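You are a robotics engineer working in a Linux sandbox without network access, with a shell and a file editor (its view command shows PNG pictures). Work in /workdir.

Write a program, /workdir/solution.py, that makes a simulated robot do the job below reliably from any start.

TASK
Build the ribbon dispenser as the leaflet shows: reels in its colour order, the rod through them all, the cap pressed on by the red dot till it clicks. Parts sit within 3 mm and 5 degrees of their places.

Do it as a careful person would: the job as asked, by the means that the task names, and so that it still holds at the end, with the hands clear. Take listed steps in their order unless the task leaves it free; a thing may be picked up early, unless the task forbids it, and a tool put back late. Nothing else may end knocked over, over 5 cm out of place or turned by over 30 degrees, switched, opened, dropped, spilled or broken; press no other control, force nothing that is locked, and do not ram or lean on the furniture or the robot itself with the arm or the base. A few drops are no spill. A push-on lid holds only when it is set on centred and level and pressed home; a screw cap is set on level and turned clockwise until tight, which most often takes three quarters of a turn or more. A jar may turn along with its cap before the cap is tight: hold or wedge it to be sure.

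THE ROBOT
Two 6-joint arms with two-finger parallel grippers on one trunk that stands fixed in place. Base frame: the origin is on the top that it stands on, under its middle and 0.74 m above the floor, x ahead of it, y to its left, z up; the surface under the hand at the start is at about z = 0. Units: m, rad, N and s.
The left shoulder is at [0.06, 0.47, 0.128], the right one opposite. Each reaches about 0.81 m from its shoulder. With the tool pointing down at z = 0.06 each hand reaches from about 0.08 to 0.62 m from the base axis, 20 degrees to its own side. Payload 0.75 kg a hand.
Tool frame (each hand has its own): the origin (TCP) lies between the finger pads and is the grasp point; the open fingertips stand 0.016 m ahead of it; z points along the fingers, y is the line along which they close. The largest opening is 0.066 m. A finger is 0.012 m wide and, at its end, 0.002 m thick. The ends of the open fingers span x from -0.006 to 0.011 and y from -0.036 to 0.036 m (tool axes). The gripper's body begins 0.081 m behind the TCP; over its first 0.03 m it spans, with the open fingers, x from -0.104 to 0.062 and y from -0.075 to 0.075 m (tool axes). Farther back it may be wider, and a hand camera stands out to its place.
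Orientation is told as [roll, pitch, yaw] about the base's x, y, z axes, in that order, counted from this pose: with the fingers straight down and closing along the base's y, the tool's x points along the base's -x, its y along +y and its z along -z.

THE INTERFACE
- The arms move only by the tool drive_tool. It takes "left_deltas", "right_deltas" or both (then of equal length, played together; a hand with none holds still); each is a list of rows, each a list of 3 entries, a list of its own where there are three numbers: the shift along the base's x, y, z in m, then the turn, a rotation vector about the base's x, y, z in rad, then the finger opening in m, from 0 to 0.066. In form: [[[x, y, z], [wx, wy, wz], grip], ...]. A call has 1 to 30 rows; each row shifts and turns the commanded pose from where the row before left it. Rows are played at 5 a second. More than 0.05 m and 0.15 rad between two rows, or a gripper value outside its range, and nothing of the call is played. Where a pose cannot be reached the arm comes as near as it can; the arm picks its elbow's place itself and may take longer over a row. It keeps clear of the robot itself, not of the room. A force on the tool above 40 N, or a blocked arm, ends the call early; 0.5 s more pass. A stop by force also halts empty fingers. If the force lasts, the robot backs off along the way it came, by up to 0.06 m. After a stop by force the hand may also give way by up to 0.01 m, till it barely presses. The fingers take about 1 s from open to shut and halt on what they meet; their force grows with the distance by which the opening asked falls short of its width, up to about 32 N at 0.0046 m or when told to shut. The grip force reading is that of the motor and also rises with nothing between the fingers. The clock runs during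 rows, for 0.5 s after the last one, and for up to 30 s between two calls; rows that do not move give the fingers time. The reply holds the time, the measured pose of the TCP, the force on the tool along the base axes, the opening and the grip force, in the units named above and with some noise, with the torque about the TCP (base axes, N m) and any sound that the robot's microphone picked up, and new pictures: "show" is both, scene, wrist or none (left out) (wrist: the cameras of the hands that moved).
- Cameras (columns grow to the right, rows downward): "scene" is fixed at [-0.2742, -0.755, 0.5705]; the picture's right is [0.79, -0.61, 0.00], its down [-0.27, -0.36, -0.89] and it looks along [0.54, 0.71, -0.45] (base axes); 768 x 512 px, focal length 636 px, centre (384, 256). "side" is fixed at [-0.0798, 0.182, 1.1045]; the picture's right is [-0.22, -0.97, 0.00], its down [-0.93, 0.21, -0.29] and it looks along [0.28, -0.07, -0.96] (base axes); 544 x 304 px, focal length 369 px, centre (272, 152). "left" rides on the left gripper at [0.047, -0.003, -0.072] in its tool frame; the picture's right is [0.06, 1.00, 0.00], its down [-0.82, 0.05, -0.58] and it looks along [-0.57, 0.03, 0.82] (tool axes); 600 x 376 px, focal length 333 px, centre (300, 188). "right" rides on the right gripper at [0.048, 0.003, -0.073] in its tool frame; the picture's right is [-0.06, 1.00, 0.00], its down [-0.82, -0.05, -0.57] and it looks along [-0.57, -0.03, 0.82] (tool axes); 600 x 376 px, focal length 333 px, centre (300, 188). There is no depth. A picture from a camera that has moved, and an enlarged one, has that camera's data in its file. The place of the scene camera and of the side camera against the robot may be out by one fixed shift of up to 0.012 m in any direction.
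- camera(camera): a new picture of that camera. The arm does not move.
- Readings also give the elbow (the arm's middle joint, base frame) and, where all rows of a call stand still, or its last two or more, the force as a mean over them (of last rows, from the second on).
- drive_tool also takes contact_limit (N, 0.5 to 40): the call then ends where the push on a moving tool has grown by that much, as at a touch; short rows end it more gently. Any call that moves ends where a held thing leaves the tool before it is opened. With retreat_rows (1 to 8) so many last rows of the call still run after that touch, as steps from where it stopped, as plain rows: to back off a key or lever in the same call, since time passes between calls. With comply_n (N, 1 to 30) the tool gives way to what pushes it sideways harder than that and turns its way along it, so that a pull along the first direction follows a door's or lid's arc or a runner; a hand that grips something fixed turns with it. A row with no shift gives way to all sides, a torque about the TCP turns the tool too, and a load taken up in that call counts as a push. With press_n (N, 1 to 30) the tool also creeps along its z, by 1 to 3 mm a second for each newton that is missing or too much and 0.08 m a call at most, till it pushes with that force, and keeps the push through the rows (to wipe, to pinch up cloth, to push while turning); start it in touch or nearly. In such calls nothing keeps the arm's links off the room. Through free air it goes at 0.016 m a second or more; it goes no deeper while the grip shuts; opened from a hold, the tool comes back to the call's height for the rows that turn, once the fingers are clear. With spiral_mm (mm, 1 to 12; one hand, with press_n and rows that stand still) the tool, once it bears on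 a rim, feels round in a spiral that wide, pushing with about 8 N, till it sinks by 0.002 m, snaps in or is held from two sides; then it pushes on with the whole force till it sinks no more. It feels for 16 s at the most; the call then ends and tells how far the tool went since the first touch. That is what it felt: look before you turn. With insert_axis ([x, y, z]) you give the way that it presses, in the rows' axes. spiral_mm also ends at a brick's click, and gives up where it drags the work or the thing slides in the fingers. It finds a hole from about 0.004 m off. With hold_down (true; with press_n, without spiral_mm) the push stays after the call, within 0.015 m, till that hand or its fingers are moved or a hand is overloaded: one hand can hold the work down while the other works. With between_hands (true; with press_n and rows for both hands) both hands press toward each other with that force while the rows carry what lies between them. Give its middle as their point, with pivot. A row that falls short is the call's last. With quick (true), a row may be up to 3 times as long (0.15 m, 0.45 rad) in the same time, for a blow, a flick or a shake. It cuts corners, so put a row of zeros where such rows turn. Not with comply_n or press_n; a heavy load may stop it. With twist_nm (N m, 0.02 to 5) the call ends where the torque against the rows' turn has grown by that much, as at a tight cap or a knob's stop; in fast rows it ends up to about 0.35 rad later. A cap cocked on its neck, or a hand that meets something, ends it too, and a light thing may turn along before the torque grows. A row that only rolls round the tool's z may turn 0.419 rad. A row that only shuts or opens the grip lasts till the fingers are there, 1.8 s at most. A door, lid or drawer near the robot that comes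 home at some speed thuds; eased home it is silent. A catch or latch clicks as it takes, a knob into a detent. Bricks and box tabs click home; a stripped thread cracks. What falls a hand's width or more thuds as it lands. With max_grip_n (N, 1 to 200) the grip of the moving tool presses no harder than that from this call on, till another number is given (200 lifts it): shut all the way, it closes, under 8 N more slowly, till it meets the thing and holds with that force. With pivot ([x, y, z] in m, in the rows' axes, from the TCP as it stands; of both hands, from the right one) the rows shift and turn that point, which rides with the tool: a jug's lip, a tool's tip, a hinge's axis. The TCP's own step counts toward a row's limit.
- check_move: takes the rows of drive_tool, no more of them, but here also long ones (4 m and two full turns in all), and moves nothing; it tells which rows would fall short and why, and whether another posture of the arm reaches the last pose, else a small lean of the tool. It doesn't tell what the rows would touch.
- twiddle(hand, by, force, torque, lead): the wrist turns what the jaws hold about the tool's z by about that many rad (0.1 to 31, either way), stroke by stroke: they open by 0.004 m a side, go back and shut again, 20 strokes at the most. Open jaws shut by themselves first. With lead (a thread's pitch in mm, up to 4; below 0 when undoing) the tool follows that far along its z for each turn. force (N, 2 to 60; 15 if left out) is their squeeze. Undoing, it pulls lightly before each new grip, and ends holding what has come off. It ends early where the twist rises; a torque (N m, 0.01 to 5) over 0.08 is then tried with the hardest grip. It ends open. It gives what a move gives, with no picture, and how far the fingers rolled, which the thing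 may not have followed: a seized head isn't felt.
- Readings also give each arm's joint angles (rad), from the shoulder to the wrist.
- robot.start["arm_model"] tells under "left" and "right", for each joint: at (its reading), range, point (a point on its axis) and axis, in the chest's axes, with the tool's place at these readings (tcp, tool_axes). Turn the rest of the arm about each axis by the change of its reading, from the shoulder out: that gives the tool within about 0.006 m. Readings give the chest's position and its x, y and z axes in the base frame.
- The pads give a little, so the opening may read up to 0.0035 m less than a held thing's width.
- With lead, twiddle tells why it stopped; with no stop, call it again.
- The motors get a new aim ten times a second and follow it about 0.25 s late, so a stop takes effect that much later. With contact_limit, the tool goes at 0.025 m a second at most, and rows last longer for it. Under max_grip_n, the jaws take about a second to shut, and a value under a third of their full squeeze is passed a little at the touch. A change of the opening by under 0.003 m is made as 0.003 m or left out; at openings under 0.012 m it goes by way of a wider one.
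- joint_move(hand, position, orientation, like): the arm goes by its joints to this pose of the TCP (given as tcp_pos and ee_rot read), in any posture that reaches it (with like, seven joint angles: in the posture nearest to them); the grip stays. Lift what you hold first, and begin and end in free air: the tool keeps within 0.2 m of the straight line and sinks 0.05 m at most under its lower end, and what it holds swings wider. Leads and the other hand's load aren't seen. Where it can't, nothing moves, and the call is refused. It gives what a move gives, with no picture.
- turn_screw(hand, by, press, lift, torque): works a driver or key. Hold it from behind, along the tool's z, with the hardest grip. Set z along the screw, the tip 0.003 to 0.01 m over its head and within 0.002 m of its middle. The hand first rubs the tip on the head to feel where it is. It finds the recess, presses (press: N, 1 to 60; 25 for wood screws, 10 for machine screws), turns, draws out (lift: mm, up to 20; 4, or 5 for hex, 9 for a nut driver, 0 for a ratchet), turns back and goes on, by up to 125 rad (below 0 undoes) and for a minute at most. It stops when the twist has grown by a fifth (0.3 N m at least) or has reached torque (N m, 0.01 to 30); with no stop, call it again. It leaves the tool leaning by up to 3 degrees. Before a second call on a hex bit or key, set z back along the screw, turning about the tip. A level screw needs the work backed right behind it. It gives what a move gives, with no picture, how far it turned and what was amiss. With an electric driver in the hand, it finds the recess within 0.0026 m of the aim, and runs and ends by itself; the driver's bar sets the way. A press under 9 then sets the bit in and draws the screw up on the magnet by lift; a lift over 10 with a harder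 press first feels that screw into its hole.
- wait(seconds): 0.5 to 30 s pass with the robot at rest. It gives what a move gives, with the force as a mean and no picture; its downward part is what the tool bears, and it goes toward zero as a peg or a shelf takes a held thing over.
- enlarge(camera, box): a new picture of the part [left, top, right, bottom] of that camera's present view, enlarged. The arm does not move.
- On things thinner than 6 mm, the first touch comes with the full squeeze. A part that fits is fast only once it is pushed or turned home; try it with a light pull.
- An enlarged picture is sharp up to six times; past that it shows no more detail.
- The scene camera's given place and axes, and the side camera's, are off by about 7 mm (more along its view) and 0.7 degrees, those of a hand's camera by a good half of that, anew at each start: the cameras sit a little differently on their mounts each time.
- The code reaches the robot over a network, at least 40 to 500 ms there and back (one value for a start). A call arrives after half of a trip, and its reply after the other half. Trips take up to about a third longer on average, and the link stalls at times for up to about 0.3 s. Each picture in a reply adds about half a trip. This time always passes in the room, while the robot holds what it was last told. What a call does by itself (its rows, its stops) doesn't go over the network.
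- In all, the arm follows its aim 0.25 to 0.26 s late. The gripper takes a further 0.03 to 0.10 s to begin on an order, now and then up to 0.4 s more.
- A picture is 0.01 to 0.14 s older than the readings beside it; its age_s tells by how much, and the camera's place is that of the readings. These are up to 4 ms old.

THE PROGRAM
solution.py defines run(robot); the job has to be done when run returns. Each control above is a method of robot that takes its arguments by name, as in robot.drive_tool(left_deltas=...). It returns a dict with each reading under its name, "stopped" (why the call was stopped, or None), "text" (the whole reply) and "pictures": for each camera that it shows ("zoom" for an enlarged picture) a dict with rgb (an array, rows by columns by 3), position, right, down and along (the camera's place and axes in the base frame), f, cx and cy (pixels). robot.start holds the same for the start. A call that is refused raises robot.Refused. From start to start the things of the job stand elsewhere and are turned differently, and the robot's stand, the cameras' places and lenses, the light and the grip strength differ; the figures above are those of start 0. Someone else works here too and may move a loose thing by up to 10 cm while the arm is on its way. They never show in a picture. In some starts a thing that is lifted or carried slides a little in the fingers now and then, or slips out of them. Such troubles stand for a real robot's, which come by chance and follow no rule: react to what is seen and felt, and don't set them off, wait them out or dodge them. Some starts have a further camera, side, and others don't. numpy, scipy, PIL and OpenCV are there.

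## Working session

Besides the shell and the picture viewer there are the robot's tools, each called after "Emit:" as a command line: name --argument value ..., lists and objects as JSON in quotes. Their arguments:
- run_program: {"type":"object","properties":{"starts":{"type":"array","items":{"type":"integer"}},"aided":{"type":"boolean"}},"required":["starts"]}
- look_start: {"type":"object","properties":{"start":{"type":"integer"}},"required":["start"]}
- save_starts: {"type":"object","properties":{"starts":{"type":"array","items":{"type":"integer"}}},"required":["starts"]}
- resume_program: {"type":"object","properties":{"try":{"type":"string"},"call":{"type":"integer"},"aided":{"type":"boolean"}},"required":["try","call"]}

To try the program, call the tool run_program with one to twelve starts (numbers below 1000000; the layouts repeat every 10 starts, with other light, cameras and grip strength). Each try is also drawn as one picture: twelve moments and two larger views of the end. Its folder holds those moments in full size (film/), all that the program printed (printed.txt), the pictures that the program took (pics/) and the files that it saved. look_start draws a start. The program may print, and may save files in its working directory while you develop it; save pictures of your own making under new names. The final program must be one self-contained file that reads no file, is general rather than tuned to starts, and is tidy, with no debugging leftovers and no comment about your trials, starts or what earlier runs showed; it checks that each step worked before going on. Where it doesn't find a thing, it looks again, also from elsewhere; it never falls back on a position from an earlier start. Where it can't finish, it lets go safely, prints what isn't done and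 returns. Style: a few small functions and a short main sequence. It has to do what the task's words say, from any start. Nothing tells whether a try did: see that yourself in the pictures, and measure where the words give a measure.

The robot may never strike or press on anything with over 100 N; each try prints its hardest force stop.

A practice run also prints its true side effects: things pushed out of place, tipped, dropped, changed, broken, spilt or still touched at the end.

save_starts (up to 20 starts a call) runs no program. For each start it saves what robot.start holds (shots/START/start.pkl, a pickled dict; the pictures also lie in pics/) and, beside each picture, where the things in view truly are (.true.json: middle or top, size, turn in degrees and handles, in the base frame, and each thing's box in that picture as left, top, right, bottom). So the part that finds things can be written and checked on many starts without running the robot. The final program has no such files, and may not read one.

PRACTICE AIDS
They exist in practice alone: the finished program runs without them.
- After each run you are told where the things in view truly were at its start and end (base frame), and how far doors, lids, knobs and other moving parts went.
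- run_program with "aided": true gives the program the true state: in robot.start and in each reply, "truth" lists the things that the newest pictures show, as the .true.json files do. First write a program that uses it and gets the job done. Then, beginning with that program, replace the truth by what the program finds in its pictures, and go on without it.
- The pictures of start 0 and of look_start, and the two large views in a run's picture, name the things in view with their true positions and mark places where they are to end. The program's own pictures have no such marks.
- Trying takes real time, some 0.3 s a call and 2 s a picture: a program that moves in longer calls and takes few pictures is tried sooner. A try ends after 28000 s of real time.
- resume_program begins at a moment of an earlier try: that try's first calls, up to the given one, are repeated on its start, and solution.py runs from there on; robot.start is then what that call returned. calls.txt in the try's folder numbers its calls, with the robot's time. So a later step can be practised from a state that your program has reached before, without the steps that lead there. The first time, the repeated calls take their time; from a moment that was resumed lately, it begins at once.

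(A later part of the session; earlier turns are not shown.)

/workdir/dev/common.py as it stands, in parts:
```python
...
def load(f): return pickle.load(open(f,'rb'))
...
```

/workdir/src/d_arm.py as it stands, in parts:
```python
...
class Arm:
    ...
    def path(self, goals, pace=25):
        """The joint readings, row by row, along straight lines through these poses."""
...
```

```bash
cd /workdir; ls runs | tail -15; ls runs/038_start511 | head -30; grep -n "TROUBLE\|STEP" runs/038_start511/log.txt | head -40; cat dev/z_debug.py
```

```text
037_start307
037_start308
037_start309
038_start1016
038_start2117
038_start3218
038_start410
038_start4319
038_start511
038_start5425
038_start612
038_start6538
038_start713
038_start814
038_start915
calls.txt
film
film.png
log.txt
moves.pkl
n001.pkl
n002.pkl
n003.pkl
n004.pkl
n005.pkl
n006.pkl
n007.pkl
n008.pkl
n009.pkl
n010.pkl
n011.pkl
n012.pkl
n013.pkl
n014.pkl
n015.pkl
n016.pkl
n017.pkl
n018.pkl
n019.pkl
n020.pkl
n021.pkl
n022.pkl
n023.pkl
n024.pkl
n025.pkl
1:[c0 t0 p0] STEP 0 call 0
35:[c43 t76 p8] STEP 1 call 43
60:[c67 t113 p11] STEP 2 call 67
97:[c117 t204 p21] STEP 3 call 117
138:[c167 t288 p30] STEP 4 call 167
177:[c219 t387 p49] TROUBLE yellow reel the left arm does not reach far enough
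178:[c222 t390 p49] TROUBLE yellow reel the left arm does not reach far enough
179:[c225 t394 p49] TROUBLE yellow reel the left arm does not reach far enough
180:[c228 t398 p49] TROUBLE yellow reel the left arm does not reach far enough
181:[c231 t401 p49] TROUBLE yellow reel the left arm does not reach far enough


import pickle as _pickle, time as _time
np.set_printoptions(precision=2, suppress=True, linewidth=200, legacy='1.25')
_S = dict(n=0, calls=0, t=0, moves=[])
_LOG = open('log.txt', 'w')
def tw(T): return twist(T) / RADIANS
def say(*a): print(f"[c{_S['calls']} t{_S['t']:.0f} p{_time.process_time():.0f}]", *[round(float(x), 2) if isinstance(x, float) else x for x in a], flush=True, file=_LOG)
def _name(shape):
    return next((k for k, v in globals().items() if v is shape and k.isupper()), None)
def _pack(b, bodies):
    d = dict(b.__dict__); d['shape'] = _name(b.shape) or b.shape; d['carrier'] = bodies.index(b.carrier) if b.carrier in bodies else None
    if not isinstance(d['shape'], str): d['shape'] = dict(b.shape.__dict__)
    return d
def note(label, view, bodies, covers):
    _S['n'] += 1; bodies = list(bodies)
    say(f"#{_S['n']}", label, [f"{_name(b.shape)} {b.match:.2f}/{b.seen:.0f}" + (f" {tw(inv(b.guess) @ b.pose).round(1)}" if i == 0 or b.carrier is None else "") for i, b in enumerate(bodies)])
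    _pickle.dump(dict(label=label, jpg=cv2.imencode('.png', view.rgb)[1], f=view.f, centre=view.centre, pose=view.pose, bodies=[_pack(b, bodies) for b in bodies], covers=[_pack(b, []) for b in covers], truth=_S.get('truth')), open(f"n{_S['n']:03d}.pkl", 'wb'))
class _Spy:
    def __init__(self, robot): self._r = robot; self.start = robot.start; self.Refused = robot.Refused
    def __getattr__(self, name):
        f = getattr(self._r, name)
        def call(**kw):
            r = f(**kw); _S['calls'] += 1; _S['t'] = r.get('time_s', _S['t'])
            if r.get('truth'): _S['truth'] = r['truth']
            extra = {k: v for k, v in r.items() if not k.startswith(('left_', 'right_', 'chest', 'left joints', 'right joints')) and k not in ('text', 'pictures', 'truth', 'time_s') and v}
            extra.pop('stops so far', None)
            if extra and name != 'check_move': say('  <<', name, extra)
            if 'left the tool' in str(r.get('stopped')) and 'truth' in self.start:
                say('   DROP at', r['left_tcp_pos'], r['right_tcp_pos'])
                self._r.wait(seconds=2); _S['calls'] += 1
                for cam in ('left' if 'left hand' in r['stopped'] else 'right', 'scene'):
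                    T = self._r.camera(camera=cam)['truth']; _S['calls'] += 1
                    for t in (T['things'] if isinstance(T, dict) else T):
                        if any(w in t['name'] for w in ('cheek', 'satin', 'bar', 'reel rod', 'rod cap')): say('   DROP', cam, t['name'], t['centre'], t.get('yaw'), t.get('tilt'))
            return r
        return call
_move = Arm.move
def _logged(self, *goals, **kw):
    q0, band = self.joints, self.dead_band(goals[-1])
    _move(self, *goals, **kw)
    _S['moves'].append(dict(side=self.side, call=_S['calls'], q0=q0, q=self.joints, goal=goals[-1], at=self.at, band=band, kw=kw, aim=self.aim, err=self.errors, force=self.force, sag=self.sag))
Arm.move = _logged
_run = run
def run(robot):
    try: _run(_Spy(robot))
    finally: _pickle.dump(_S['moves'], open('moves.pkl', 'wb'))
_watch = Bench.watch
def _watched(self, arm, *a, **k):
    r = _watch(self, arm, *a, **k)
    for p in self.parts:
        if p.hand and _S.get('truth'):
            w = self.where(p) @ shift(80.5 if p is self.rod else 0, 0, -6.5 if p.shape is CHEEK else 0)
            T = _S['truth']; T = T['things'] if isinstance(T, dict) else T
            t = min(T, key=lambda t: np.linalg.norm(1e3 * np.array(t['centre']) - w[:3, 3]))
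            say('   truth', t['name'], 'est-true', w[:3, 3] - 1e3 * np.array(t['centre']), 'yaw', t['yaw'], 'tilt', t['tilt'], 'est pitch', np.degrees(np.arcsin(w[2, 0])))
    return r
Bench.watch = _watched
def _save(bench, index):
    side = lambda a: a.side if a else None
    st = dict(arms={a.side: {k: v for k, v in a.__dict__.items() if k != 'robot'} for a in (bench.left, bench.right)},
              parts=[dict(pose=p.pose, on_base=p.on_base, in_hand=p.in_hand, taken=p.taken, hand=side(p.hand)) for p in bench.parts],
              bench={k: v for k, v in bench.__dict__.items() if k in ('base', 'level', 'lost', 'doubt', 'post')}, helper=side(bench.helper), index=index, calls=_S['calls'])
    _pickle.dump(st, open(f"state{index}.pkl", 'wb'))
    say('STEP', index, 'call', _S['calls'])
_persist = persist
_RESUME = None
def persist(bench, step, arm, part):
    index = _S['step'] = _S.get('step', -1) + 1
    if _RESUME and index < _RESUME['index']: return True
    _save(bench, index)
    return _persist(bench, step, arm, part)
_binit = Bench.__init__
def _bench_init(self, robot):
    global _RESUME
    import os
    if not os.path.exists('/workdir/dev/resume.pkl'): return _binit(self, robot)
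    _RESUME = st = _pickle.load(open('/workdir/dev/resume.pkl', 'rb'))
    _ainit = Arm.__init__
    def ainit(a, robot, side): a.__dict__.update(st['arms'][side]); a.robot = robot
    Arm.__init__ = ainit; _binit(self, robot); Arm.__init__ = _ainit
    arms = {'left': self.left, 'right': self.right, None: None}
    for p, d in zip(self.parts, st['parts']): p.__dict__.update(d); p.hand = arms[d['hand']]
    self.__dict__.update(st['bench']); self.helper = arms[st['helper']]; _S['calls'] = st['calls']
Bench.__init__ = _bench_init
```

```bash
cd /workdir; sed -n 138,185p runs/038_start511/log.txt | cut -c1-220; sed -n 205,222p runs/038_start511/calls.txt | cut -c1-200
```

```text
[c167 t288 p30] STEP 4 call 167
[c168 t288 p30] hold (0, 0, 3) 20 0 margin 10
[c172 t297 p31] #65 pick yellow reel [ 3.5  1.7  4.3 -0.2  0.3  0.7] z 41.0 ['REEL 0.93/356 [-6.5  1.7  2.9 -0.2  0.3  0.7]']
[c176 t306 p31] grip 54.4 [-0.22 -0.62  0.25  0.11 -0.01  0.06]
[c182 t318 p35] #66 sight [ 0.4  0.5  0.1  0.3 -0.2  0.1] ['BASE 0.89/174 [-0.4  0.1  0.1  0.3 -0.5 -0.1]', 'CHEEK 0.00/0', 'CHEEK 0.00/0', 'REEL 0.88/42', 'REEL 0.00/0']
[c182 t318 p35]    learn left [ 0.95  0.03  0.24  0.14 -0.26  0.08] chi 1.83
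[c182 t318 p36] #67 measure yellow reel [ -2.1  -0.   -9.5   0.  -17.4  -0.1] ['REEL 0.45/419 [-1.1 -0.  -0.1 -0.  -0.5 -0.1]']
[c182 t318 p44] #68 measure yellow reel [ -2.6  -0.1 -10.5  -0.  -24.6   0.2] ['REEL 0.96/405 [-2.  -0.1  3.1 -0.  -7.7  0.2]']
[c185 t336 p45] #69 sight [-1.5  0.3  1.1 -0.  -0.1 -0.3] ['BASE 0.96/264 [-0.1  0.  -0.1  0.  -0.1  0. ]', 'CHEEK 0.00/0', 'CHEEK 0.91/62', 'REEL 1.00/138', 'REEL 0.97/226']
[c185 t336 p45]    learn left [-0.85  0.29  1.27  0.13 -0.38 -0.27] chi 7.88
[c185 t336 p45] #70 measure yellow reel [-0. -0.  0. -0.  0.  0.] ['REEL 0.96/405 [-0. -0.  0. -0.  0.  0.]']
[c185 t336 p45] line up yellow reel [ 0.  0. 22.] [ 1.66 -0.14 -0.12  0.18 -0.17  0.58] in hand [  7.06  -0.08  11.74   0.38 175.45   0.  ]
[c194 t349 p45] #71 sight [0.  0.1 0.  0.  0.  0.1] ['BASE 0.97/269 [-0.   0.   0.   0.1  0.   0. ]', 'CHEEK 0.00/0', 'CHEEK 0.85/17', 'REEL 0.96/209', 'REEL 0.98/175']
[c194 t349 p45]    learn left [-0.13  0.18  0.53  0.09 -0.3  -0.01] chi 3.06
[c194 t349 p45] #72 measure yellow reel [ 0.  0.  0. -0. -0. -0.] ['REEL 0.96/405 [ 0.  0.  0. -0. -0. -0.]']
[c194 t349 p45] line up yellow reel [ 0.  0. 11.] [ 1.31 -0.23  3.54  0.02 -0.55 -0.03] in hand [  7.06  -0.08  11.73   0.38 175.44   0.  ]
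[c197 t352 p45] #73 sight [-0.   0.1 -0.5 -0.   0.1 -0. ] ['BASE 0.94/269 [-0.4  0.1 -0.2  0.3 -0.6  0. ]', 'CHEEK 0.00/0', 'CHEEK 0.89/10', 'REEL 0.92/247', 'REEL 0.97/155']
[c197 t352 p45]    learn left [-0.07  0.19 -0.15  0.05 -0.2  -0.01] chi 1.16
[c197 t352 p45] #74 measure yellow reel [ 0. -0.  0. -0. -0. -0.] ['REEL 0.95/405 [ 0. -0.  0. -0. -0. -0.]']
[c197 t352 p45] line up yellow reel [ 0.  0. 11.] [ 0.24  0.14  0.24  0.03 -0.22 -0.04] in hand [  7.06  -0.08  11.72   0.36 175.42   0.01]
[c198 t355 p45] enter yellow reel [ 1.27  0.02  6.61  0.04 -0.33 -0.03] [-2.5 15.3 -3.8]
[c199 t355 p49] #75 sight [-0.  -0.2  0.4 -0.  -0.1  0.1] ['BASE 0.93/247 [-0.3  0.   0.   0.1 -0.2  0. ]', 'CHEEK 0.00/0', 'CHEEK 0.97/7', 'REEL 0.93/258', 'REEL 0.97/117']
[c199 t355 p49]    learn left [-0.08 -0.14  0.24 -0.   -0.3   0.05] chi 2.45
[c199 t355 p49] #76 measure yellow reel [-0. -0.  0. -0. -0.  0.] ['REEL 0.95/405 [-0. -0.  0. -0. -0.  0.]']
[c199 t355 p49] entered yellow reel [ 1.43  0.22  6.32  0.09 -0.23 -0.06] in hand [  7.07  -0.08  11.7    0.38 175.39   0.01]
[c209 t373 p49] #77 sight [ 0.1  0.2  0.   0.  -0.  -0. ] ['BASE 0.95/265 [-0.4  0.  -0.1  0.1 -0.4  0. ]', 'CHEEK 0.00/0', 'CHEEK 0.84/7', 'REEL 0.93/254', 'REEL 0.96/142']
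[c209 t373 p49]    learn left [ 0.06  0.11  0.22  0.03 -0.28 -0.01] chi 2.05
[c209 t373 p49] #78 measure yellow reel [ 0.  0. -0. -0.  0. -0.] ['REEL 0.94/405 [ 0.  0. -0. -0.  0. -0.]']
[c209 t373 p49] line up yellow reel [ 0.  0. 11.] [-1.57 -1.13 -0.96 -0.24  0.26 -0.04] in hand [  7.07  -0.08  11.71   0.36 175.42   0.02]
[c215 t381 p49] #79 sight [ 0.  -0.2  0.1  0.1  0.1  0. ] ['BASE 0.95/263 [-0.2  0.2 -0.4  0.4 -0.7  0. ]', 'CHEEK 0.00/0', 'CHEEK 0.95/10', 'REEL 0.93/247', 'REEL 0.97/153']
[c215 t381 p49]    learn left [ 0.05 -0.18  0.26  0.09 -0.13  0.03] chi 0.93
[c215 t381 p49] #80 measure yellow reel [ 0. -0. -0. -0. -0.  0.] ['REEL 0.96/405 [ 0. -0. -0. -0. -0.  0.]']
[c215 t381 p49] line up yellow reel [ 0.  0. 11.] [-0.25  0.38  0.72 -0.02 -0.02  0.02] in hand [  7.06  -0.08  11.72   0.37 175.42   0.02]
[c216 t384 p49] enter yellow reel [-0.8   0.49  0.95 -0.08  0.09 -0.06] [-3.3 17.5 -4.5]
[c217 t384 p49] #81 sight [-0.1  0.3 -0.2  0.1 -0.  -0. ] ['BASE 0.93/246 [-0.8  0.  -0.1  0.3 -0.4  0. ]', 'CHEEK 0.00/0', 'CHEEK 0.00/0', 'REEL 0.93/288', 'REEL 1.00/54']
[c217 t384 p49]    learn left [-0.07  0.19  0.01  0.15 -0.12 -0.03] chi 0.81
[c217 t384 p49] #82 measure yellow reel [-0.   0.   0.  -0.   0.1 -0. ] ['REEL 0.95/401 [-0.   0.   0.  -0.   0.1 -0. ]']
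[c217 t384 p49] entered yellow reel [-0.76  0.28  1.18 -0.16  0.14 -0.02] in hand [  7.1   -0.07  11.69   0.37 175.47   0.02]
[c218 t386 p49] lower [-0.65  0.37 -0.12 -0.16  0.14 -0.02] [ 1.1 -3.3  0.7]
[c219 t387 p49] TROUBLE yellow reel the left arm does not reach far enough
[c222 t390 p49] TROUBLE yellow reel the left arm does not reach far enough
[c225 t394 p49] TROUBLE yellow reel the left arm does not reach far enough
[c228 t398 p49] TROUBLE yellow reel the left arm does not reach far enough
[c231 t401 p49] TROUBLE yellow reel the left arm does not reach far enough
205 368.3 s drive_tool
206 369.9 s drive_tool
207 371.4 s drive_tool
208 373.0 s drive_tool
209 373.1 s camera
210 374.9 s drive_tool
211 376.5 s drive_tool
212 378.0 s drive_tool
213 379.6 s drive_tool
214 381.2 s drive_tool
215 381.3 s camera
216 383.8 s drive_tool
217 383.8 s camera
218 385.6 s drive_tool
219 387.0 s drive_tool
220 388.2 s drive_tool
221 389.4 s drive_tool
222 390.5 s drive_tool
```

```bash
cd /workdir; sed -n 1,152p runs/038_start3218/log.txt | grep -v "   learn" | cut -c1-200
```

```text
[c0 t0 p1] STEP 0 call 0
[c5 t12 p1] #1 mount ['None 0.97/130 [ 1.2 -0.3 -4.7 -0.1 -0.2 -0.3]']
[c5 t12 p3] #2 base ['None 0.97/316 [ 0.  0.  0.  0. -0.  0.]']
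[c8 t19 p4] #3 sight [ 3.3  9.  -0.6  0.6 -0.1 -0.1] ['BASE 0.97/471 [ 0.  0.  0.  0. -0. -0.]']
[c11 t24 p4] #4 sight [-0.2 -0.3  0.2  0.2  0.   0.2] ['BASE 0.97/486 [-0. -0. -0. -0. -0.  0.]']
[c14 t30 p6] #5 cheek ['CHEEK 0.93/72 [ 0.5  0.1 -0.2 -0.2 -0.8  0.1]']
[c14 t30 p7] #6 cheek ['CHEEK 0.91/68 [-0.1  0.  -0.1  0.1  0.2 -0.3]']
[c15 t30 p7] hold (0, 0, -3) 20 0 margin 10
[c18 t38 p7] #7 pick cheek [ 4.4  2.2  0.2 -0.5 -1.1 -0.6] z 48.7 ['CHEEK 0.83/189 [-0.6 -2.8 -0.2 -0.5 -1.1 -0.6]']
[c24 t49 p8] grip 54.9 [-0.06 -0.59 -0.24 -0.07  0.03  0.36]
[c28 t57 p8] #8 sight [ 1.6 -0.2 -1.5  0.  -0.5 -0.2] ['BASE 0.97/163 [ 0. -0.  0.  0. -0. -0.]']
[c28 t57 p8] #9 measure cheek [ 0.7  0.1  0.6  0.1 -0.4  1.2] ['CHEEK 0.90/220 [ 0.7  0.1  0.6  0.1 -0.4  1.2]']
[c30 t59 p8] #10 sight [ 0.   0.5  0.3 -0.1 -0.1 -0. ] ['BASE 0.97/187 [ 0.  0.  0. -0. -0.  0.]']
[c30 t59 p8] #11 measure cheek [ 0.  -0.   0.   0.1 -0.   0.2] ['CHEEK 0.90/221 [ 0.  -0.   0.   0.1 -0.   0.2]']
[c30 t59 p8] line up cheek [-1.  0. 22.] [ 0.35 -0.43 -0.42  0.28  0.22  0.23] in hand [ -0.59  -0.05  -3.61 177.03  -2.2  -31.9 ]
[c39 t73 p8] #12 sight [ 1.8 -0.3  0.3 -0.2 -0.2 -0.2] ['BASE 0.98/214 [ 0.  0.  0.  0. -0.  0.]']
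[c39 t73 p9] #13 measure cheek [-0.  -0.   0.  -0.  -0.2 -0.3] ['CHEEK 0.88/212 [-0.  -0.   0.  -0.  -0.2 -0.3]']
[c39 t73 p9] line up cheek [ 0.  0. 13.] [-1.13 -0.32 -1.2  -0.06 -0.17 -0.18] in hand [ -0.59  -0.02  -3.61 177.03  -1.67 -32.19]
[c48 t86 p9] #14 sight [ 0.9 -0.2 -0.4  0.1  0.2 -0.2] ['BASE 0.98/204 [-0. -0. -0.  0.  0. -0.]']
[c48 t86 p10] #15 measure cheek [ 0.  0. -0.  0.  0.  0.] ['CHEEK 0.89/216 [ 0.  0. -0.  0.  0.  0.]']
[c48 t86 p10] line up cheek [ 0.  0. 13.] [-1.44  0.19  1.07  0.01  0.11  0.1 ] in hand [ -0.59  -0.03  -3.61 177.06  -1.71 -32.14]
[c53 t94 p10] #16 sight [ 0.9  0.   0.2 -0.  -0.  -0.2] ['BASE 0.96/214 [0. 0. 0. 0. 0. 0.]']
[c53 t94 p11] #17 measure cheek [-0.  -0.  -0.  -0.1 -0.  -0.2] ['CHEEK 0.88/212 [-0.  -0.  -0.  -0.1 -0.  -0.2]']
[c53 t94 p11] line up cheek [ 0.  0. 13.] [-0.26 -0.39 -0.   -0.14 -0.12  0.13] in hand [ -0.59  -0.02  -3.6  177.02  -1.41 -32.18]
[c54 t97 p11] enter cheek [-1.08  0.44  9.92  0.21  0.41 -0.19] [-0.2 -2.9 -1.9]
[c55 t97 p11] #18 sight [-0.   0.5  0.1  0.1 -0.1 -0.1] ['BASE 0.98/216 [ 0. -0.  0.  0. -0. -0.]']
[c55 t97 p11] #19 measure cheek [-0.1  0.   0.1 -0.1  0.7 -0.2] ['CHEEK 0.92/187 [-0.1  0.   0.1 -0.1  0.7 -0.2]']
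[c55 t97 p11] entered cheek [-1.1  -0.07  9.96  0.07  1.18 -0.34] in hand [ -0.75  -0.03  -3.62 177.19  -1.05 -31.1 ]
[c65 t111 p11] #20 sight [ 1.5 -0.6 -0.1 -0.   0.1 -0.2] ['BASE 0.98/204 [ 0. -0. -0. -0.  0. -0.]']
[c65 t111 p12] #21 measure cheek [ 0.   0.  -0.  -0.1 -1.1  0.3] ['CHEEK 0.87/216 [ 0.   0.  -0.  -0.1 -1.1  0.3]']
[c65 t111 p12] line up cheek [ 0.  0. 13.] [-2.35  0.81  0.92  0.08 -1.07  0.43] in hand [ -0.71  -0.05  -3.6  176.74  -1.47 -32.83]
[c74 t125 p12] #22 sight [ 1.4 -0.9  0.1  0.  -0.   0.1] ['BASE 0.98/210 [ 0. -0.  0.  0.  0. -0.]']
[c74 t125 p13] #23 measure cheek [ 0.   0.   0.  -0.  -0.  -0.1] ['CHEEK 0.89/214 [ 0.   0.   0.  -0.  -0.  -0.1]']
[c74 t125 p13] line up cheek [ 0.  0. 13.] [-0.86  1.17  0.44 -0.03 -0.03 -0.38] in hand [ -0.71  -0.05  -3.63 176.7   -1.37 -32.85]
[c80 t134 p13] #24 sight [ 0.4  0.4 -0.1 -0.  -0.  -0. ] ['BASE 0.97/215 [ 0. -0.  0. -0. -0. -0.]']
[c80 t134 p14] #25 measure cheek [ 0.   0.  -0.   0.1  0.   0.1] ['CHEEK 0.89/212 [ 0.   0.  -0.   0.1  0.   0.1]']
[c80 t134 p14] line up cheek [ 0.  0. 13.] [ 0.14 -0.77 -0.01  0.06 -0.11  0.21] in hand [ -0.71  -0.05  -3.63 176.76  -1.47 -32.85]
[c81 t137 p14] enter cheek [-1.51  0.07  9.63  0.31  0.41  0.16] [0.9 6.3 1.7]
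[c82 t137 p14] #26 sight [-1.  -0.2  0.3 -0.  -0.1 -0.3] ['BASE 0.98/221 [ 0. -0.  0. -0.  0.  0.]']
[c82 t137 p14] #27 measure cheek [-0.  -0.   0.   0.   1.1 -0.3] ['CHEEK 0.92/186 [-0.  -0.   0.   0.   1.1 -0.3]']
[c82 t137 p14] entered cheek [-0.58 -0.22  9.45  0.34  1.61  0.12] in hand [ -0.74  -0.03  -3.64 177.15  -0.96 -31.11]
[c88 t145 p14] #28 sight [0.  0.  0.  0.  0.  0.1] ['BASE 0.99/209 [-0. -0. -0.  0.  0. -0.]']
[c88 t145 p15] #29 measure cheek [ 0.   0.  -0.  -0.  -1.1  0.3] ['CHEEK 0.89/213 [ 0.   0.  -0.  -0.  -1.1  0.3]']
[c88 t145 p15] line up cheek [-0.7  0.  13. ] [-0.39  0.13  0.06 -0.03 -1.    0.15] in hand [ -0.71  -0.06  -3.62 176.78  -1.48 -32.82]
[c94 t154 p15] #30 sight [-0.1 -0.3 -0.4  0.   0.1 -0.1] ['BASE 0.98/207 [-0. -0. -0.  0.  0. -0.]']
[c94 t154 p16] #31 measure cheek [-0.   0.  -0.   0.  -0.   0.1] ['CHEEK 0.88/215 [-0.   0.  -0.   0.  -0.   0.1]']
[c94 t154 p16] line up cheek [-0.7  0.  13. ] [-0.52  0.5   0.39  0.14 -0.   -0.01] in hand [ -0.73  -0.06  -3.61 176.78  -1.6  -32.84]
[c95 t157 p16] enter cheek [-0.88  1.07 10.4   0.24  1.1   0.05] [2.1 9.6 6.8]
[c96 t157 p16] #32 sight [ 0.3  0.5  0.1 -0.  -0.  -0. ] ['BASE 0.98/214 [ 0.  0.  0. -0. -0.  0.]']
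[c96 t157 p16] #33 measure cheek [-0.2  0.   0.1 -0.2  0.2 -0.6] ['CHEEK 0.92/188 [-0.2  0.   0.1 -0.2  0.2 -0.6]']
[c96 t157 p16] entered cheek [-1.33  0.56 10.48  0.05  1.32 -0.49] in hand [ -0.95  -0.07  -3.67 176.72  -0.68 -32.56]
[c102 t165 p16] #34 sight [ 1.3  0.8 -0.1  0.5  0.2  1.2] ['BASE 0.91/210 [-0.  0. -0.  0.  0.  0.]']
[c102 t165 p17] #35 measure cheek [-0.   0.  -0.  -0.  -1.2  0.1] ['CHEEK 0.87/206 [-0.   0.  -0.  -0.  -1.2  0.1]']
[c102 t165 p17] line up cheek [ 0.7  0.  13. ] [-0.79  1.6  -0.38 -0.64 -1.7  -1.03] in hand [ -0.96  -0.08  -3.65 176.34  -0.87 -34.35]
[c107 t172 p17] #36 sight [ 2.  -1.4  0.4 -0.5 -0.3 -0.8] ['BASE 0.98/213 [ 0. -0.  0. -0. -0. -0.]']
[c107 t172 p17] #37 measure cheek [-0.   0.  -0.  -0.  -0.1  0.1] ['CHEEK 0.90/208 [-0.   0.  -0.  -0.  -0.1  0.1]']
[c107 t172 p17] line up cheek [ 0.7  0.  13. ] [-1.62 -0.08 -0.36  0.48  0.02  0.91] in hand [ -0.98  -0.09  -3.63 176.27  -0.95 -34.42]
[c109 t174 p17] #38 sight [ 1.  -0.2 -0.1 -0.1  0.  -0. ] ['BASE 0.96/212 [ 0. -0.  0. -0. -0. -0.]']
[c109 t174 p17] #39 measure cheek [-0.  -0.   0.   0.1 -0.   0. ] ['CHEEK 0.91/207 [-0.  -0.   0.   0.1 -0.   0. ]']
[c109 t174 p17] line up cheek [ 0.7  0.  13. ] [-1.12 -0.15  0.32  0.28 -0.02 -0.02] in hand [ -0.98  -0.08  -3.63 176.31  -1.   -34.44]
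[c110 t177 p17] enter cheek [ 1.01 -0.43  8.01  0.18 -0.44  0.18] [-1.6 -9.3 -2.9]
[c111 t177 p17] #40 sight [ 1.4 -0.1  0.6  0.1 -0.1 -0.1] ['BASE 0.96/228 [-0. -0. -0.  0.  0. -0.]']
[c111 t177 p18] #41 measure cheek [ 0.  -0.   0.   0.   1.3 -0.2] ['CHEEK 0.91/183 [ 0.  -0.   0.   0.   1.3 -0.2]']
[c111 t177 p18] entered cheek [-0.31 -0.41  7.49  0.12  0.92  0.04] in hand [ -0.97  -0.05  -3.66 176.74  -0.64 -32.45]
[c121 t191 p18] #42 sight [ 1.6 -0.3 -0.8  0.   0.1  0.2] ['BASE 0.97/205 [-0.  0. -0. -0.  0.  0.]']
[c121 t191 p18] #43 measure cheek [-0.   0.  -0.   0.1 -1.2  0.2] ['CHEEK 0.90/211 [-0.   0.  -0.   0.1 -1.2  0.2]']
[c121 t191 p18] line up cheek [ 0.  0. 13.] [-1.89  0.1   0.76 -0.17 -1.25 -0.14] in hand [ -0.96  -0.08  -3.64 176.4   -0.94 -34.35]
[c127 t200 p18] #44 sight [ 0.3 -0.2  0.1 -0.  -0.   0.1] ['BASE 0.98/212 [ 0.  0.  0. -0.  0.  0.]']
[c127 t200 p18] #45 measure cheek [-0.  -0.   0.  -0.1 -0.1 -0.1] ['CHEEK 0.92/210 [-0.  -0.   0.  -0.1 -0.1 -0.1]']
[c127 t200 p18] line up cheek [ 0.  0. 13.] [-0.7   0.3   0.22 -0.01  0.08 -0.34] in hand [ -1.    -0.07  -3.64 176.33  -0.83 -34.53]
[c128 t202 p18] enter cheek [-1.07  0.95 10.25  0.14  0.49  0.52] [1.9 7.2 7. ]
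[c129 t202 p18] #46 sight [-0.1  0.4  0.3  0.   0.1 -0. ] ['BASE 0.97/220 [-0.  0. -0. -0.  0.  0.]']
[c129 t202 p18] #47 measure cheek [-0.  -0.   0.  -0.   0.9 -0.4] ['CHEEK 0.91/186 [-0.  -0.   0.  -0.   0.9 -0.4]']
[c129 t202 p18] entered cheek [-1.07  0.48  9.9   0.12  1.36  0.15] in hand [ -1.02  -0.04  -3.66 176.66  -0.23 -33.11]
[c139 t216 p19] #48 sight [ 1.7 -0.5 -0.4  0.   0.  -0.3] ['BASE 0.98/205 [-0. -0.  0.  0. -0. -0.]']
[c139 t216 p19] #49 measure cheek [ 0.   0.  -0.   0.  -1.   0.4] ['CHEEK 0.90/211 [ 0.   0.  -0.   0.  -1.   0.4]']
[c139 t216 p19] line up cheek [ 0.  0. 13.] [-2.16 -0.35  0.4  -0.13 -1.02  0.75] in hand [ -1.    -0.07  -3.65 176.34  -0.82 -34.65]
[c146 t226 p19] #50 sight [ 1.1 -0.1  0.2  0.   0.  -0.2] ['BASE 0.97/209 [ 0. -0.  0.  0. -0. -0.]']
[c146 t226 p19] #51 measure cheek [ 0. -0.  0.  0. -0.  0.] ['CHEEK 0.92/210 [ 0. -0.  0.  0. -0.  0.]']
[c146 t226 p19] line up cheek [ 0.  0. 13.] [-0.58 -0.21  0.11  0.08 -0.02  0.26] in hand [ -1.    -0.07  -3.65 176.33  -0.86 -34.67]
[c147 t228 p19] enter cheek [-0.63  0.46  9.33  0.17  0.44 -0.6 ] [0.  2.1 1.1]
[c148 t228 p19] #52 sight [ 0.2  0.4 -0.1 -0.1 -0.  -0. ] ['BASE 0.97/217 [ 0.  0.  0. -0. -0.  0.]']
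[c148 t228 p19] #53 measure cheek [-0.1  0.   0.1 -0.1  0.5 -0.2] ['CHEEK 0.93/181 [-0.1  0.   0.1 -0.1  0.5 -0.2]']
[c148 t228 p19] entered cheek [-0.87  0.    9.66  0.11  0.98 -0.75] in hand [ -1.15  -0.09  -3.71 176.4   -0.55 -33.9 ]
[c154 t236 p19] #54 sight [-0.3 -0.3  0.1  0.   0.  -0.1] ['BASE 0.97/208 [-0. -0. -0. -0.  0. -0.]']
[c154 t236 p19] #55 measure cheek [-0.   0.  -0.   0.  -1.2  0.2] ['CHEEK 0.89/210 [-0.   0.  -0.   0.  -1.2  0.2]']
[c154 t236 p19] line up cheek [-1.4  0.  13. ] [ 0.29 -0.07  0.12 -0.02 -1.37  0.52] in hand [ -1.18  -0.1   -3.67 176.    -0.83 -35.81]
[c158 t242 p20] #56 sight [ 0.1  0.   0.1  0.  -0.   0.1] ['BASE 0.98/205 [-0. -0.  0.  0. -0. -0.]']
[c158 t242 p20] #57 measure cheek [ 0.   0.   0.  -0.1  0.   0.1] ['CHEEK 0.89/210 [ 0.   0.   0.  -0.1  0.   0.1]']
[c158 t242 p20] line up cheek [-1.4  0.  13. ] [ 0.1   0.71 -0.12 -0.04  0.08 -0.28] in hand [ -1.18  -0.13  -3.67 175.86  -0.93 -35.71]
[c159 t245 p20] enter cheek [-2.3   1.2  10.91 -0.07  2.05 -0.51] [0.2 2.5 1.1]
[c160 t245 p20] #58 sight [ 0.   0.2  0.  -0.1  0.  -0. ] ['BASE 0.97/207 [-0.  0.  0. -0. -0.  0.]']
[c160 t245 p20] #59 measure cheek [-0.  -0.   0.   0.  -0.   0.1] ['CHEEK 0.90/212 [-0.  -0.   0.   0.  -0.   0.1]']
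[c160 t245 p20] entered cheek [-2.4   0.89 10.87  0.06  2.01 -0.41] in hand [ -1.19  -0.12  -3.67 175.89  -1.02 -35.72]
[c170 t260 p21] #60 sight [ 7.2 -2.  -0.1 -0.  -0.2 -0.7] ['BASE 0.95/226 [ 0.1 -0.1  0.  -0.1 -0.  -0.1]']
[c170 t260 p21] #61 measure cheek [-0.7 -0.1  0.6  0.6 -2.7 -0.3] ['CHEEK 0.92/164 [-0.7 -0.1  0.6  0.6 -2.7 -0.3]']
[c170 t260 p21] line up cheek [ 1.4  0.  13. ] [ -5.13  -0.34 -11.52   0.29  -3.87   0.51] in hand [  -2.1    -0.02   -3.99 -175.35    0.76   39.93]
[c178 t271 p22] #62 sight [ 3.3 -1.7 -0.   0.   0.1 -0.5] ['BASE 0.97/208 [ 0. -0.  0. -0.  0. -0.]']
[c178 t271 p22] #63 measure cheek [ 0.1  0.  -0.  -0.3 -0.1 -0.1] ['CHEEK 0.94/203 [ 0.1  0.  -0.  -0.3 -0.1 -0.1]']
[c178 t271 p22] line up cheek [ 1.4  0.  13. ] [-3.45  0.55 -0.07 -0.36 -0.35  0.49] in hand [ -2.04  -0.03  -4.01 175.38  -0.46 -40.13]
[c185 t282 p22] #64 sight [ 2.8 -0.2  0.1  0.   0.  -0.3] ['BASE 0.97/213 [ 0. -0.  0. -0. -0. -0.]']
[c185 t282 p22] #65 measure cheek [-0.   0.  -0.  -0.  -0.   0.1] ['CHEEK 0.95/201 [-0.   0.  -0.  -0.  -0.   0.1]']
[c185 t282 p22] line up cheek [ 1.4  0.  13. ] [-2.39 -0.61 -0.2  -0.05 -0.04  0.54] in hand [ -2.04  -0.04  -4.   175.36  -0.53 -40.12]
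[c186 t284 p22] enter cheek [ 0.31  0.29  6.92  0.21 -0.91 -0.24] [2.4 8.2 0.7]
[c187 t284 p22] #66 sight [ 0.9 -0.1  0.   0.   0.1 -0.1] ['BASE 0.92/233 [-0. -0. -0. -0.  0. -0.]']
[c187 t284 p22] #67 measure cheek [-0.1 -0.   0.   0.1  0.4 -0.1] ['CHEEK 0.98/170 [-0.1 -0.   0.   0.1  0.4 -0.1]']
[c187 t284 p22] entered cheek [-0.76  0.21  6.78  0.26 -0.63 -0.25] in hand [  -2.12   -0.02   -4.   -175.59    0.34   39.58]
[c188 t286 p22] lower [-0.14  0.19  1.8   0.24  0.17 -0.27] [ 0.7  0.3 -0.4]
[c189 t288 p22] lower [-0.34 -0.26  1.5   0.14  0.27  0.06] [-1.8 -3.8 -2.4]
[c190 t290 p22] lower [-0.71  0.34  1.02  0.28  0.45  0.1 ] [ 0.6  4.1 -0.4]
[c191 t292 p22] lower [-0.95  0.12 -0.27  0.21  0.79 -0.11] [-1.  -3.1 -0.3]
[c195 t297 p22] #68 sight [-1. -1.  0.  0. -0. -0.] ['BASE 0.95/159 [ 0.2 -0.   0.4  0.1 -0.1 -0. ]', 'CHEEK 0.92/140']
[c195 t297 p22] #69 measure cheek [-0.4  0.1 -0.5 -0.2  0.1  0.1] ['CHEEK 0.92/141 [-0.4  0.1 -0.5 -0.2  0.1  0.1]']
[c195 t297 p22] placed cheek 0.92 [-0.43  0.05 -0.51 -0.17  0.08  0.14]
[c195 t297 p22] STEP 1 call 195
```

```bash
cd /workdir; cat > /tmp/mv.py <<'E'
import sys,pickle,numpy as np
sys.path.insert(0,'/workdir')
np.set_printoptions(precision=2,suppress=True,linewidth=200)
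from scipy.spatial.transform import Rotation as R
run=sys.argv[1]; a,b=int(sys.argv[2]),int(sys.argv[3])
M=pickle.load(open(f'/workdir/runs/{run}/moves.pkl','rb'))
for m in M:
    if a<=m['call']<=b:
        d=m['at'][:3,3]-m['goal'][:3,3]; r=np.degrees(R.from_matrix(m['at'][:3,:3]@m['goal'][:3,:3].T).as_rotvec())
        print(m['call'],m['side'][0],m['goal'][:3,3].round(0),'miss',d,r,'dq',1000*(m['q']-m['q0']),'sag',(1000*m['sag']).round(1),'F',m['force'],m['kw'])
E
python /tmp/mv.py 038_start3218 26 82; python - <<'E'
import pickle,numpy as np
M=pickle.load(open('/workdir/runs/038_start3218/moves.pkl','rb'))
m=[m for m in M if m['call']==40][0]; print(m['q'],m['band'])
E
```

```text
26 r [127. 106. 135.] miss [  1.1    0.88 -11.69] [-0.95 -0.19 -0.71] dq [  309.56   712.65 -1130.38   -49.41   435.65    44.1 ] sag [  3.3  -7.2 -13.8  -6.3   2.6   5.2] F [ -1.2 -11.3  -4.7] {}
27 r [127. 106.  81.] miss [-0.78 -0.02 -1.15] [0.13 0.03 0.16] dq [  -0.97   12.5   130.76   24.4  -157.24  -44.66] sag [  2.6  -6.7 -18.4  -8.2   8.    8.2] F [-0.1  2.8  0.3] {'pace': 25}
29 r [126. 104.  67.] miss [ 0.24 -0.15 -0.33] [ 0.12 -0.09  0.04] dq [  1.04   7.44  37.99  -8.56 -48.7   24.93] sag [  2.7  -5.9 -20.5  -7.8  10.5   8.8] F [0.2 6.1 1.6] {'pace': 12}
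31 r [127. 104.  58.] miss [-0.96 -0.25  0.68] [-0.16  0.05  0.07] dq [-0.4  10.23  7.62  3.85 -9.64 -0.05] sag [  2.   -5.8 -19.3  -7.7   7.7   8.2] F [ -2.4 -12.8  -1.6] {'pace': 12}
32 r [127. 104.  58.] miss [0.24 0.16 1.19] [-0.02 -0.03  0.09] dq [-1.91 -0.03 -1.19  0.02 -1.13 -2.55] sag [  2.2  -5.8 -17.5  -7.7   5.5   8.9] F [-1.4 -5.7 -0.8] {}
33 r [127. 104.  58.] miss [0.84 0.55 1.19] [ 0.24 -0.11 -0.26] dq [-0.   -1.68  4.02 -2.49 -7.91  6.05] sag [  2.2  -5.8 -17.7  -7.7   7.3   6.6] F [0.5 1.6 0.1] {}
34 r [127. 104.  58.] miss [ 0.45 -0.44 -0.42] [-0.   -0.08  0.07] dq [-0.22  1.16  2.53  2.08  1.48 -6.69] sag [  2.2  -5.3 -17.7  -7.4   8.2   7.6] F [-1.3 -5.9 -1.6] {}
35 r [127. 104.  58.] miss [ 0.34  0.67 -1.1 ] [-0.02 -0.03  0.09] dq [ 0.19  4.99 -6.56  0.85  2.02 -0.14] sag [  2.4  -7.4 -15.9  -7.4   8.2   8.7] F [1.3 9.  0.9] {}
36 r [127. 104.  58.] miss [-0.24 -0.82 -3.01] [-0.28  0.24 -0.2 ] dq [-0.11 -0.67  7.04  2.72 -1.67  4.11] sag [  2.4  -9.1 -17.6  -7.4   8.2   7.7] F [-1.5 -2.1 -2.7] {}
37 r [127. 104.  58.] miss [ 0.05  0.37 -1.61] [ 0.09  0.01 -0.09] dq [ 0.63 -1.33 -1.22 -2.46 -4.31 -1.28] sag [  2.4 -10.2 -18.6  -7.7  11.2   7.4] F [2.  8.9 0. ] {}
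38 r [127. 104.  58.] miss [-0.05 -0.53 -1.21] [-0.25  0.13 -0.01] dq [-0.7   0.17 -2.94  1.29  9.15 -1.27] sag [  2.4 -11.3 -18.3  -7.7   9.6   7.7] F [-1.7 -9.3 -3. ] {}
40 r [128. 103.  57.] miss [ 0.53  0.31 -2.61] [-0.01  0.06 -0.19] dq [-2.82 -1.84  8.9   3.54 -9.23 -5.42] sag [  2.8 -13.5 -19.   -8.1  12.4   7. ] F [ 1.7 13.7  0.3] {'pace': 12}
41 r [128. 103.  57.] miss [ 0.22 -0.1  -1.91] [-0.17  0.01  0.16] dq [ 0.22 -0.31 -2.57  0.01  6.24 -5.24] sag [  3.1 -15.5 -18.4  -8.5  12.1   8.8] F [ 1.   6.3 -0.8] {}
42 r [128. 103.  57.] miss [ 0.23  0.1  -1.91] [-0.03 -0.06  0.17] dq [ 0.32 -0.89  2.1  -0.54 -3.84 -0.4 ] sag [  3.3 -17.  -18.9  -8.6  13.7  10.9] F [ 3.2 13.5  0.7] {}
43 r [128. 103.  57.] miss [0.71 0.29 0.08] [-0.23 -0.   -0.3 ] dq [-0.04  0.21 -8.1  -3.74 10.22 11.42] sag [  3.3 -18.7 -15.3  -8.6  10.2   7.3] F [ 2.6 13.6  0.4] {}
44 r [128. 103.  57.] miss [ 0.23 -0.91 -0.63] [-0.05 -0.18  0.13] dq [ 0.58 -5.35 12.6   0.73 -9.79 -9.12] sag [  3.3 -17.6 -18.1  -7.3  11.6   8.2] F [ 0.7  1.  -2.9] {}
45 r [128. 103.  57.] miss [-0.08 -1.02  0.28] [-0.17  0.01  0.21] dq [-0.69  0.19 -3.81  3.55  6.53 -2.33] sag [  3.3 -16.7 -18.9  -7.7   9.8  10.3] F [-1.8 -3.8 -3.4] {}
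46 r [128. 103.  57.] miss [ 0.22 -0.52  0.58] [-0.12  0.03 -0.13] dq [ 0.14  0.59 -1.87 -1.76 -0.42  7.  ] sag [  3.3 -16.1 -18.8  -7.2   8.1   8.9] F [-1.3 -6.4 -3.2] {}
47 r [128. 103.  57.] miss [0.12 0.38 0.89] [ 0.24  0.02 -0.11] dq [ 0.09 -0.94  2.06  1.93 -7.19 -1.9 ] sag [  3.3 -15.  -18.8  -7.7  10.    8.5] F [ 1.8  8.9 -0.5] {}
49 r [126. 102.  57.] miss [-0.45 -0.54 -2.06] [-0.   -0.02 -0.02] dq [  0.5   -2.77  15.37  -0.87 -11.07   1.36] sag [  3.3 -15.  -22.2  -7.7  13.6   8.3] F [ 0.  -1.7 -3.6] {'pace': 12}
50 r [126. 102.  57.] miss [ 0.03 -0.15  0.74] [-0.14  0.05  0.02] dq [ -1.21   0.12 -10.53   0.33  13.2   -0.22] sag [  3.5 -15.  -20.4  -7.7  10.6   8.3] F [ 1.3  5.3 -0.4] {}
51 r [126. 102.  57.] miss [-0.44 -1.14 -2.06] [-0.05  0.13  0.03] dq [ -0.04  -1.33  12.64   3.47 -12.44  -3.31] sag [  3.5 -15.  -24.9  -7.7  13.8   8.3] F [-1.9 -7.4 -4.4] {}
52 r [126. 102.  57.] miss [ 0.14 -0.65  0.14] [-0.14  0.05  0.08] dq [-0.44  0.39 -8.86 -2.64  9.82  1.11] sag [  3.5 -14.7 -25.   -8.2  12.1   9.4] F [ 0.1  0.4 -2.4] {}
54 r [130. 101.  48.] miss [0.17 1.22 6.92] [ 0.45 -0.11 -0.18] dq [  0.55   0.45  12.33  -2.09 -24.4    3.47] sag [  3.5 -14.7 -25.   -8.2  12.1   9.4] F [-0.2 -2.9 -1.9] {'pace': 3, 'free': False}
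56 r [128. 103.  58.] miss [ 0.08  1.05 -0.09] [ 0.09 -0.08 -0.03] dq [  0.71  -1.76 -10.23  -3.08   9.94   3.88] sag [  3.5 -14.7 -25.   -8.2  12.1   9.4] F [ 1.   1.5 -2.1] {'free': False}
57 r [128. 102.  58.] miss [0.77 1.86 5.45] [ 0.63 -0.15 -0.28] dq [  0.18   0.41 -19.51 -10.42  28.68   5.88] sag [  3.5 -11.6 -22.2  -6.7  12.2   9.4] F [ 0.1 -2.6 -1. ] {'pace': 12}
58 r [128. 102.  58.] miss [-0.2   0.47  2.53] [ 0.37  0.1  -0.17] dq [-0.16  1.05  7.39  5.45 -2.82 -4.29] sag [  3.5  -9.1 -23.1  -7.9  12.2   8.5] F [0.9 4.2 0.5] {}
59 r [128. 102.  58.] miss [-0.21  0.06  3.02] [ 0.15  0.03 -0.05] dq [ 0.28  0.34 -3.25 -2.01  6.59 -0.32] sag [  3.5  -6.7 -22.4  -8.1  10.4   7.8] F [ -1.6 -10.5  -2. ] {}
60 r [128. 102.  58.] miss [-0.   -0.42  1.11] [-0.   -0.07 -0.13] dq [ 0.41  1.73  2.9  -2.93 -2.62  2.4 ] sag [  3.5  -5.2 -23.2  -8.1   9.9   5.8] F [-1.1 -8.2 -1.7] {}
61 r [128. 102.  58.] miss [0.3  0.89 0.63] [ 0.23 -0.06  0.08] dq [-0.93  3.23 -3.13  3.1  -3.47 -6.29] sag [  3.7  -5.3 -22.4  -8.4  11.2   7. ] F [0.8 2.4 0.2] {}
62 r [128. 102.  58.] miss [-0.39 -1.   -1.7 ] [-0.27  0.02  0.04] dq [ 0.87  0.83  4.68 -1.04  3.11  2.42] sag [  3.7  -5.3 -23.9  -8.2  10.9   7. ] F [ -2.3 -10.1  -3. ] {}
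63 r [128. 102.  58.] miss [0.48 1.69 1.74] [ 0.32 -0.14 -0.01] dq [-0.34 -0.31 -9.17 -1.41 -1.21  0.89] sag [  3.6  -5.6 -20.9  -8.2  11.2   7. ] F [-0.2  1.9 -0.5] {}
64 r [128. 102.  58.] miss [0.29 0.89 0.93] [ 0.18 -0.07 -0.03] dq [-0.13 -0.47  3.13  0.86 -0.03 -0.03] sag [  3.6  -5.7 -19.4  -7.6  11.5   6.6] F [1.2 4.8 0.6] {}
66 r [131. 100.  58.] miss [-0.39 -0.07 -4.61] [-0.42 -0.16  0.24] dq [ -0.89  -8.86  37.71   8.64 -38.44  -5.74] sag [  2.8 -10.3 -18.4  -5.9  11.6   7.4] F [ 0.1  7.4 -2. ] {'pace': 12}
67 r [131. 100.  58.] miss [-0.79 -0.97 -4.72] [-0.61  0.07  0.22] dq [-0.72 -0.9   1.38  3.78  3.56 -1.2 ] sag [  2.3 -14.4 -18.1  -6.   11.6   8.8] F [-1.6 -6.2 -5.6] {}
68 r [131. 100.  58.] miss [-0.39 -0.27 -3.41] [-0.42  0.24 -0.02] dq [-1.29 -0.79 -2.29  2.9   0.05  2.24] sag [  2.5 -18.1 -16.6  -6.    9.9   9.1] F [ 1.5  6.3 -2.2] {}
69 r [131. 100.  58.] miss [-0.08 -1.28 -3.41] [-0.33  0.15 -0.06] dq [-0.36 -4.39  8.15 -1.02 -5.52 -0.12] sag [  2.5 -19.7 -19.3  -7.1  10.9   9.4] F [ 0.1  3.  -3.2] {}
70 r [131. 100.  58.] miss [-0.1  -0.01  1.1 ] [ 0.04  0.1  -0.  ] dq [ 0.28 -4.66 -6.01 -0.07  4.1  -0.15] sag [  2.7 -18.9 -18.9  -8.1   9.9   9.8] F [-0.2  5.3 -1. ] {}
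71 r [131. 100.  58.] miss [-0.29 -0.5  -0.4 ] [0.04 0.09 0.05] dq [ 0.1  -0.    5.28  0.92 -5.1  -2.01] sag [  2.7 -18.1 -21.2  -9.6  11.5  11.2] F [-1.8 -2.2 -3.3] {}
72 r [131. 100.  58.] miss [0.3  0.89 2.12] [ 0.27 -0.06  0.09] dq [-0.02 -0.28 -7.47 -2.55  3.36  0.64] sag [  2.7 -17.1 -19.7  -9.9  11.4  12.3] F [ 2.6 11.4 -0.2] {}
73 r [131. 100.  58.] miss [ 0.3  -0.41  0.5 ] [-0.04 -0.03 -0.27] dq [ 0.55 -0.03  4.43 -3.39 -0.02  8.44] sag [  2.7 -16.2 -20.4  -9.9  11.4   9.2] F [-1.3 -3.4 -3.5] {}
75 r [126.  99.  58.] miss [ 0.55 -0.07 -0.48] [ 0.1  -0.06 -0.03] dq [-0.12 -4.38 11.51  2.59 -8.85 -8.97] sag [  3.1 -15.9 -22.   -9.8  13.5   9.6] F [ 0.8  3.9 -2.8] {'pace': 12}
76 r [126.  99.  58.] miss [ 0.53 -0.08  0.72] [-0.15 -0.02  0.02] dq [-0.06  1.2  -7.37 -0.92 10.58  1.02] sag [  3.5 -16.2 -19.8  -9.8  10.5   9.6] F [-1.4 -1.6 -3.6] {}
77 r [126.  99.  58.] miss [0.74 0.12 0.62] [-0.01 -0.09 -0.02] dq [ 0.06 -0.68  2.09 -0.83 -4.13  0.49] sag [  3.9 -16.2 -18.7  -8.8   9.4   9.6] F [ 0.6  1.2 -1. ] {}
78 r [126.  99.  58.] miss [ 0.15  0.02 -1.17] [ 0.19 -0.14 -0.07] dq [  1.36  -0.65   8.27  -0.07 -11.32   0.61] sag [  3.6 -16.2 -21.8  -7.8  14.1   9. ] F [ 0.   4.7 -1.4] {}
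79 r [126.  99.  58.] miss [-0.15 -0.59 -0.19] [-0.15 -0.02  0.13] dq [-0.48  0.41 -5.56  1.72 11.74 -3.02] sag [  3.6 -16.  -22.   -7.7  12.8   9.9] F [-1.  -6.9 -4.1] {}
81 r [132.  99.  48.] miss [-0.3   1.54  6.63] [ 0.48 -0.2   0.16] dq [ -0.     4.61   6.04   1.69 -20.7   -2.78] sag [  3.6 -16.  -22.   -7.7  12.8   9.9] F [0.9 6.3 1.7] {'pace': 3, 'free': False}
[ 1.40330843  0.64816117  1.23493016  0.1417255   0.94710999 -0.51569138] [0.0021 0.0178 0.0064 0.0009 0.0027 0.0009]
```

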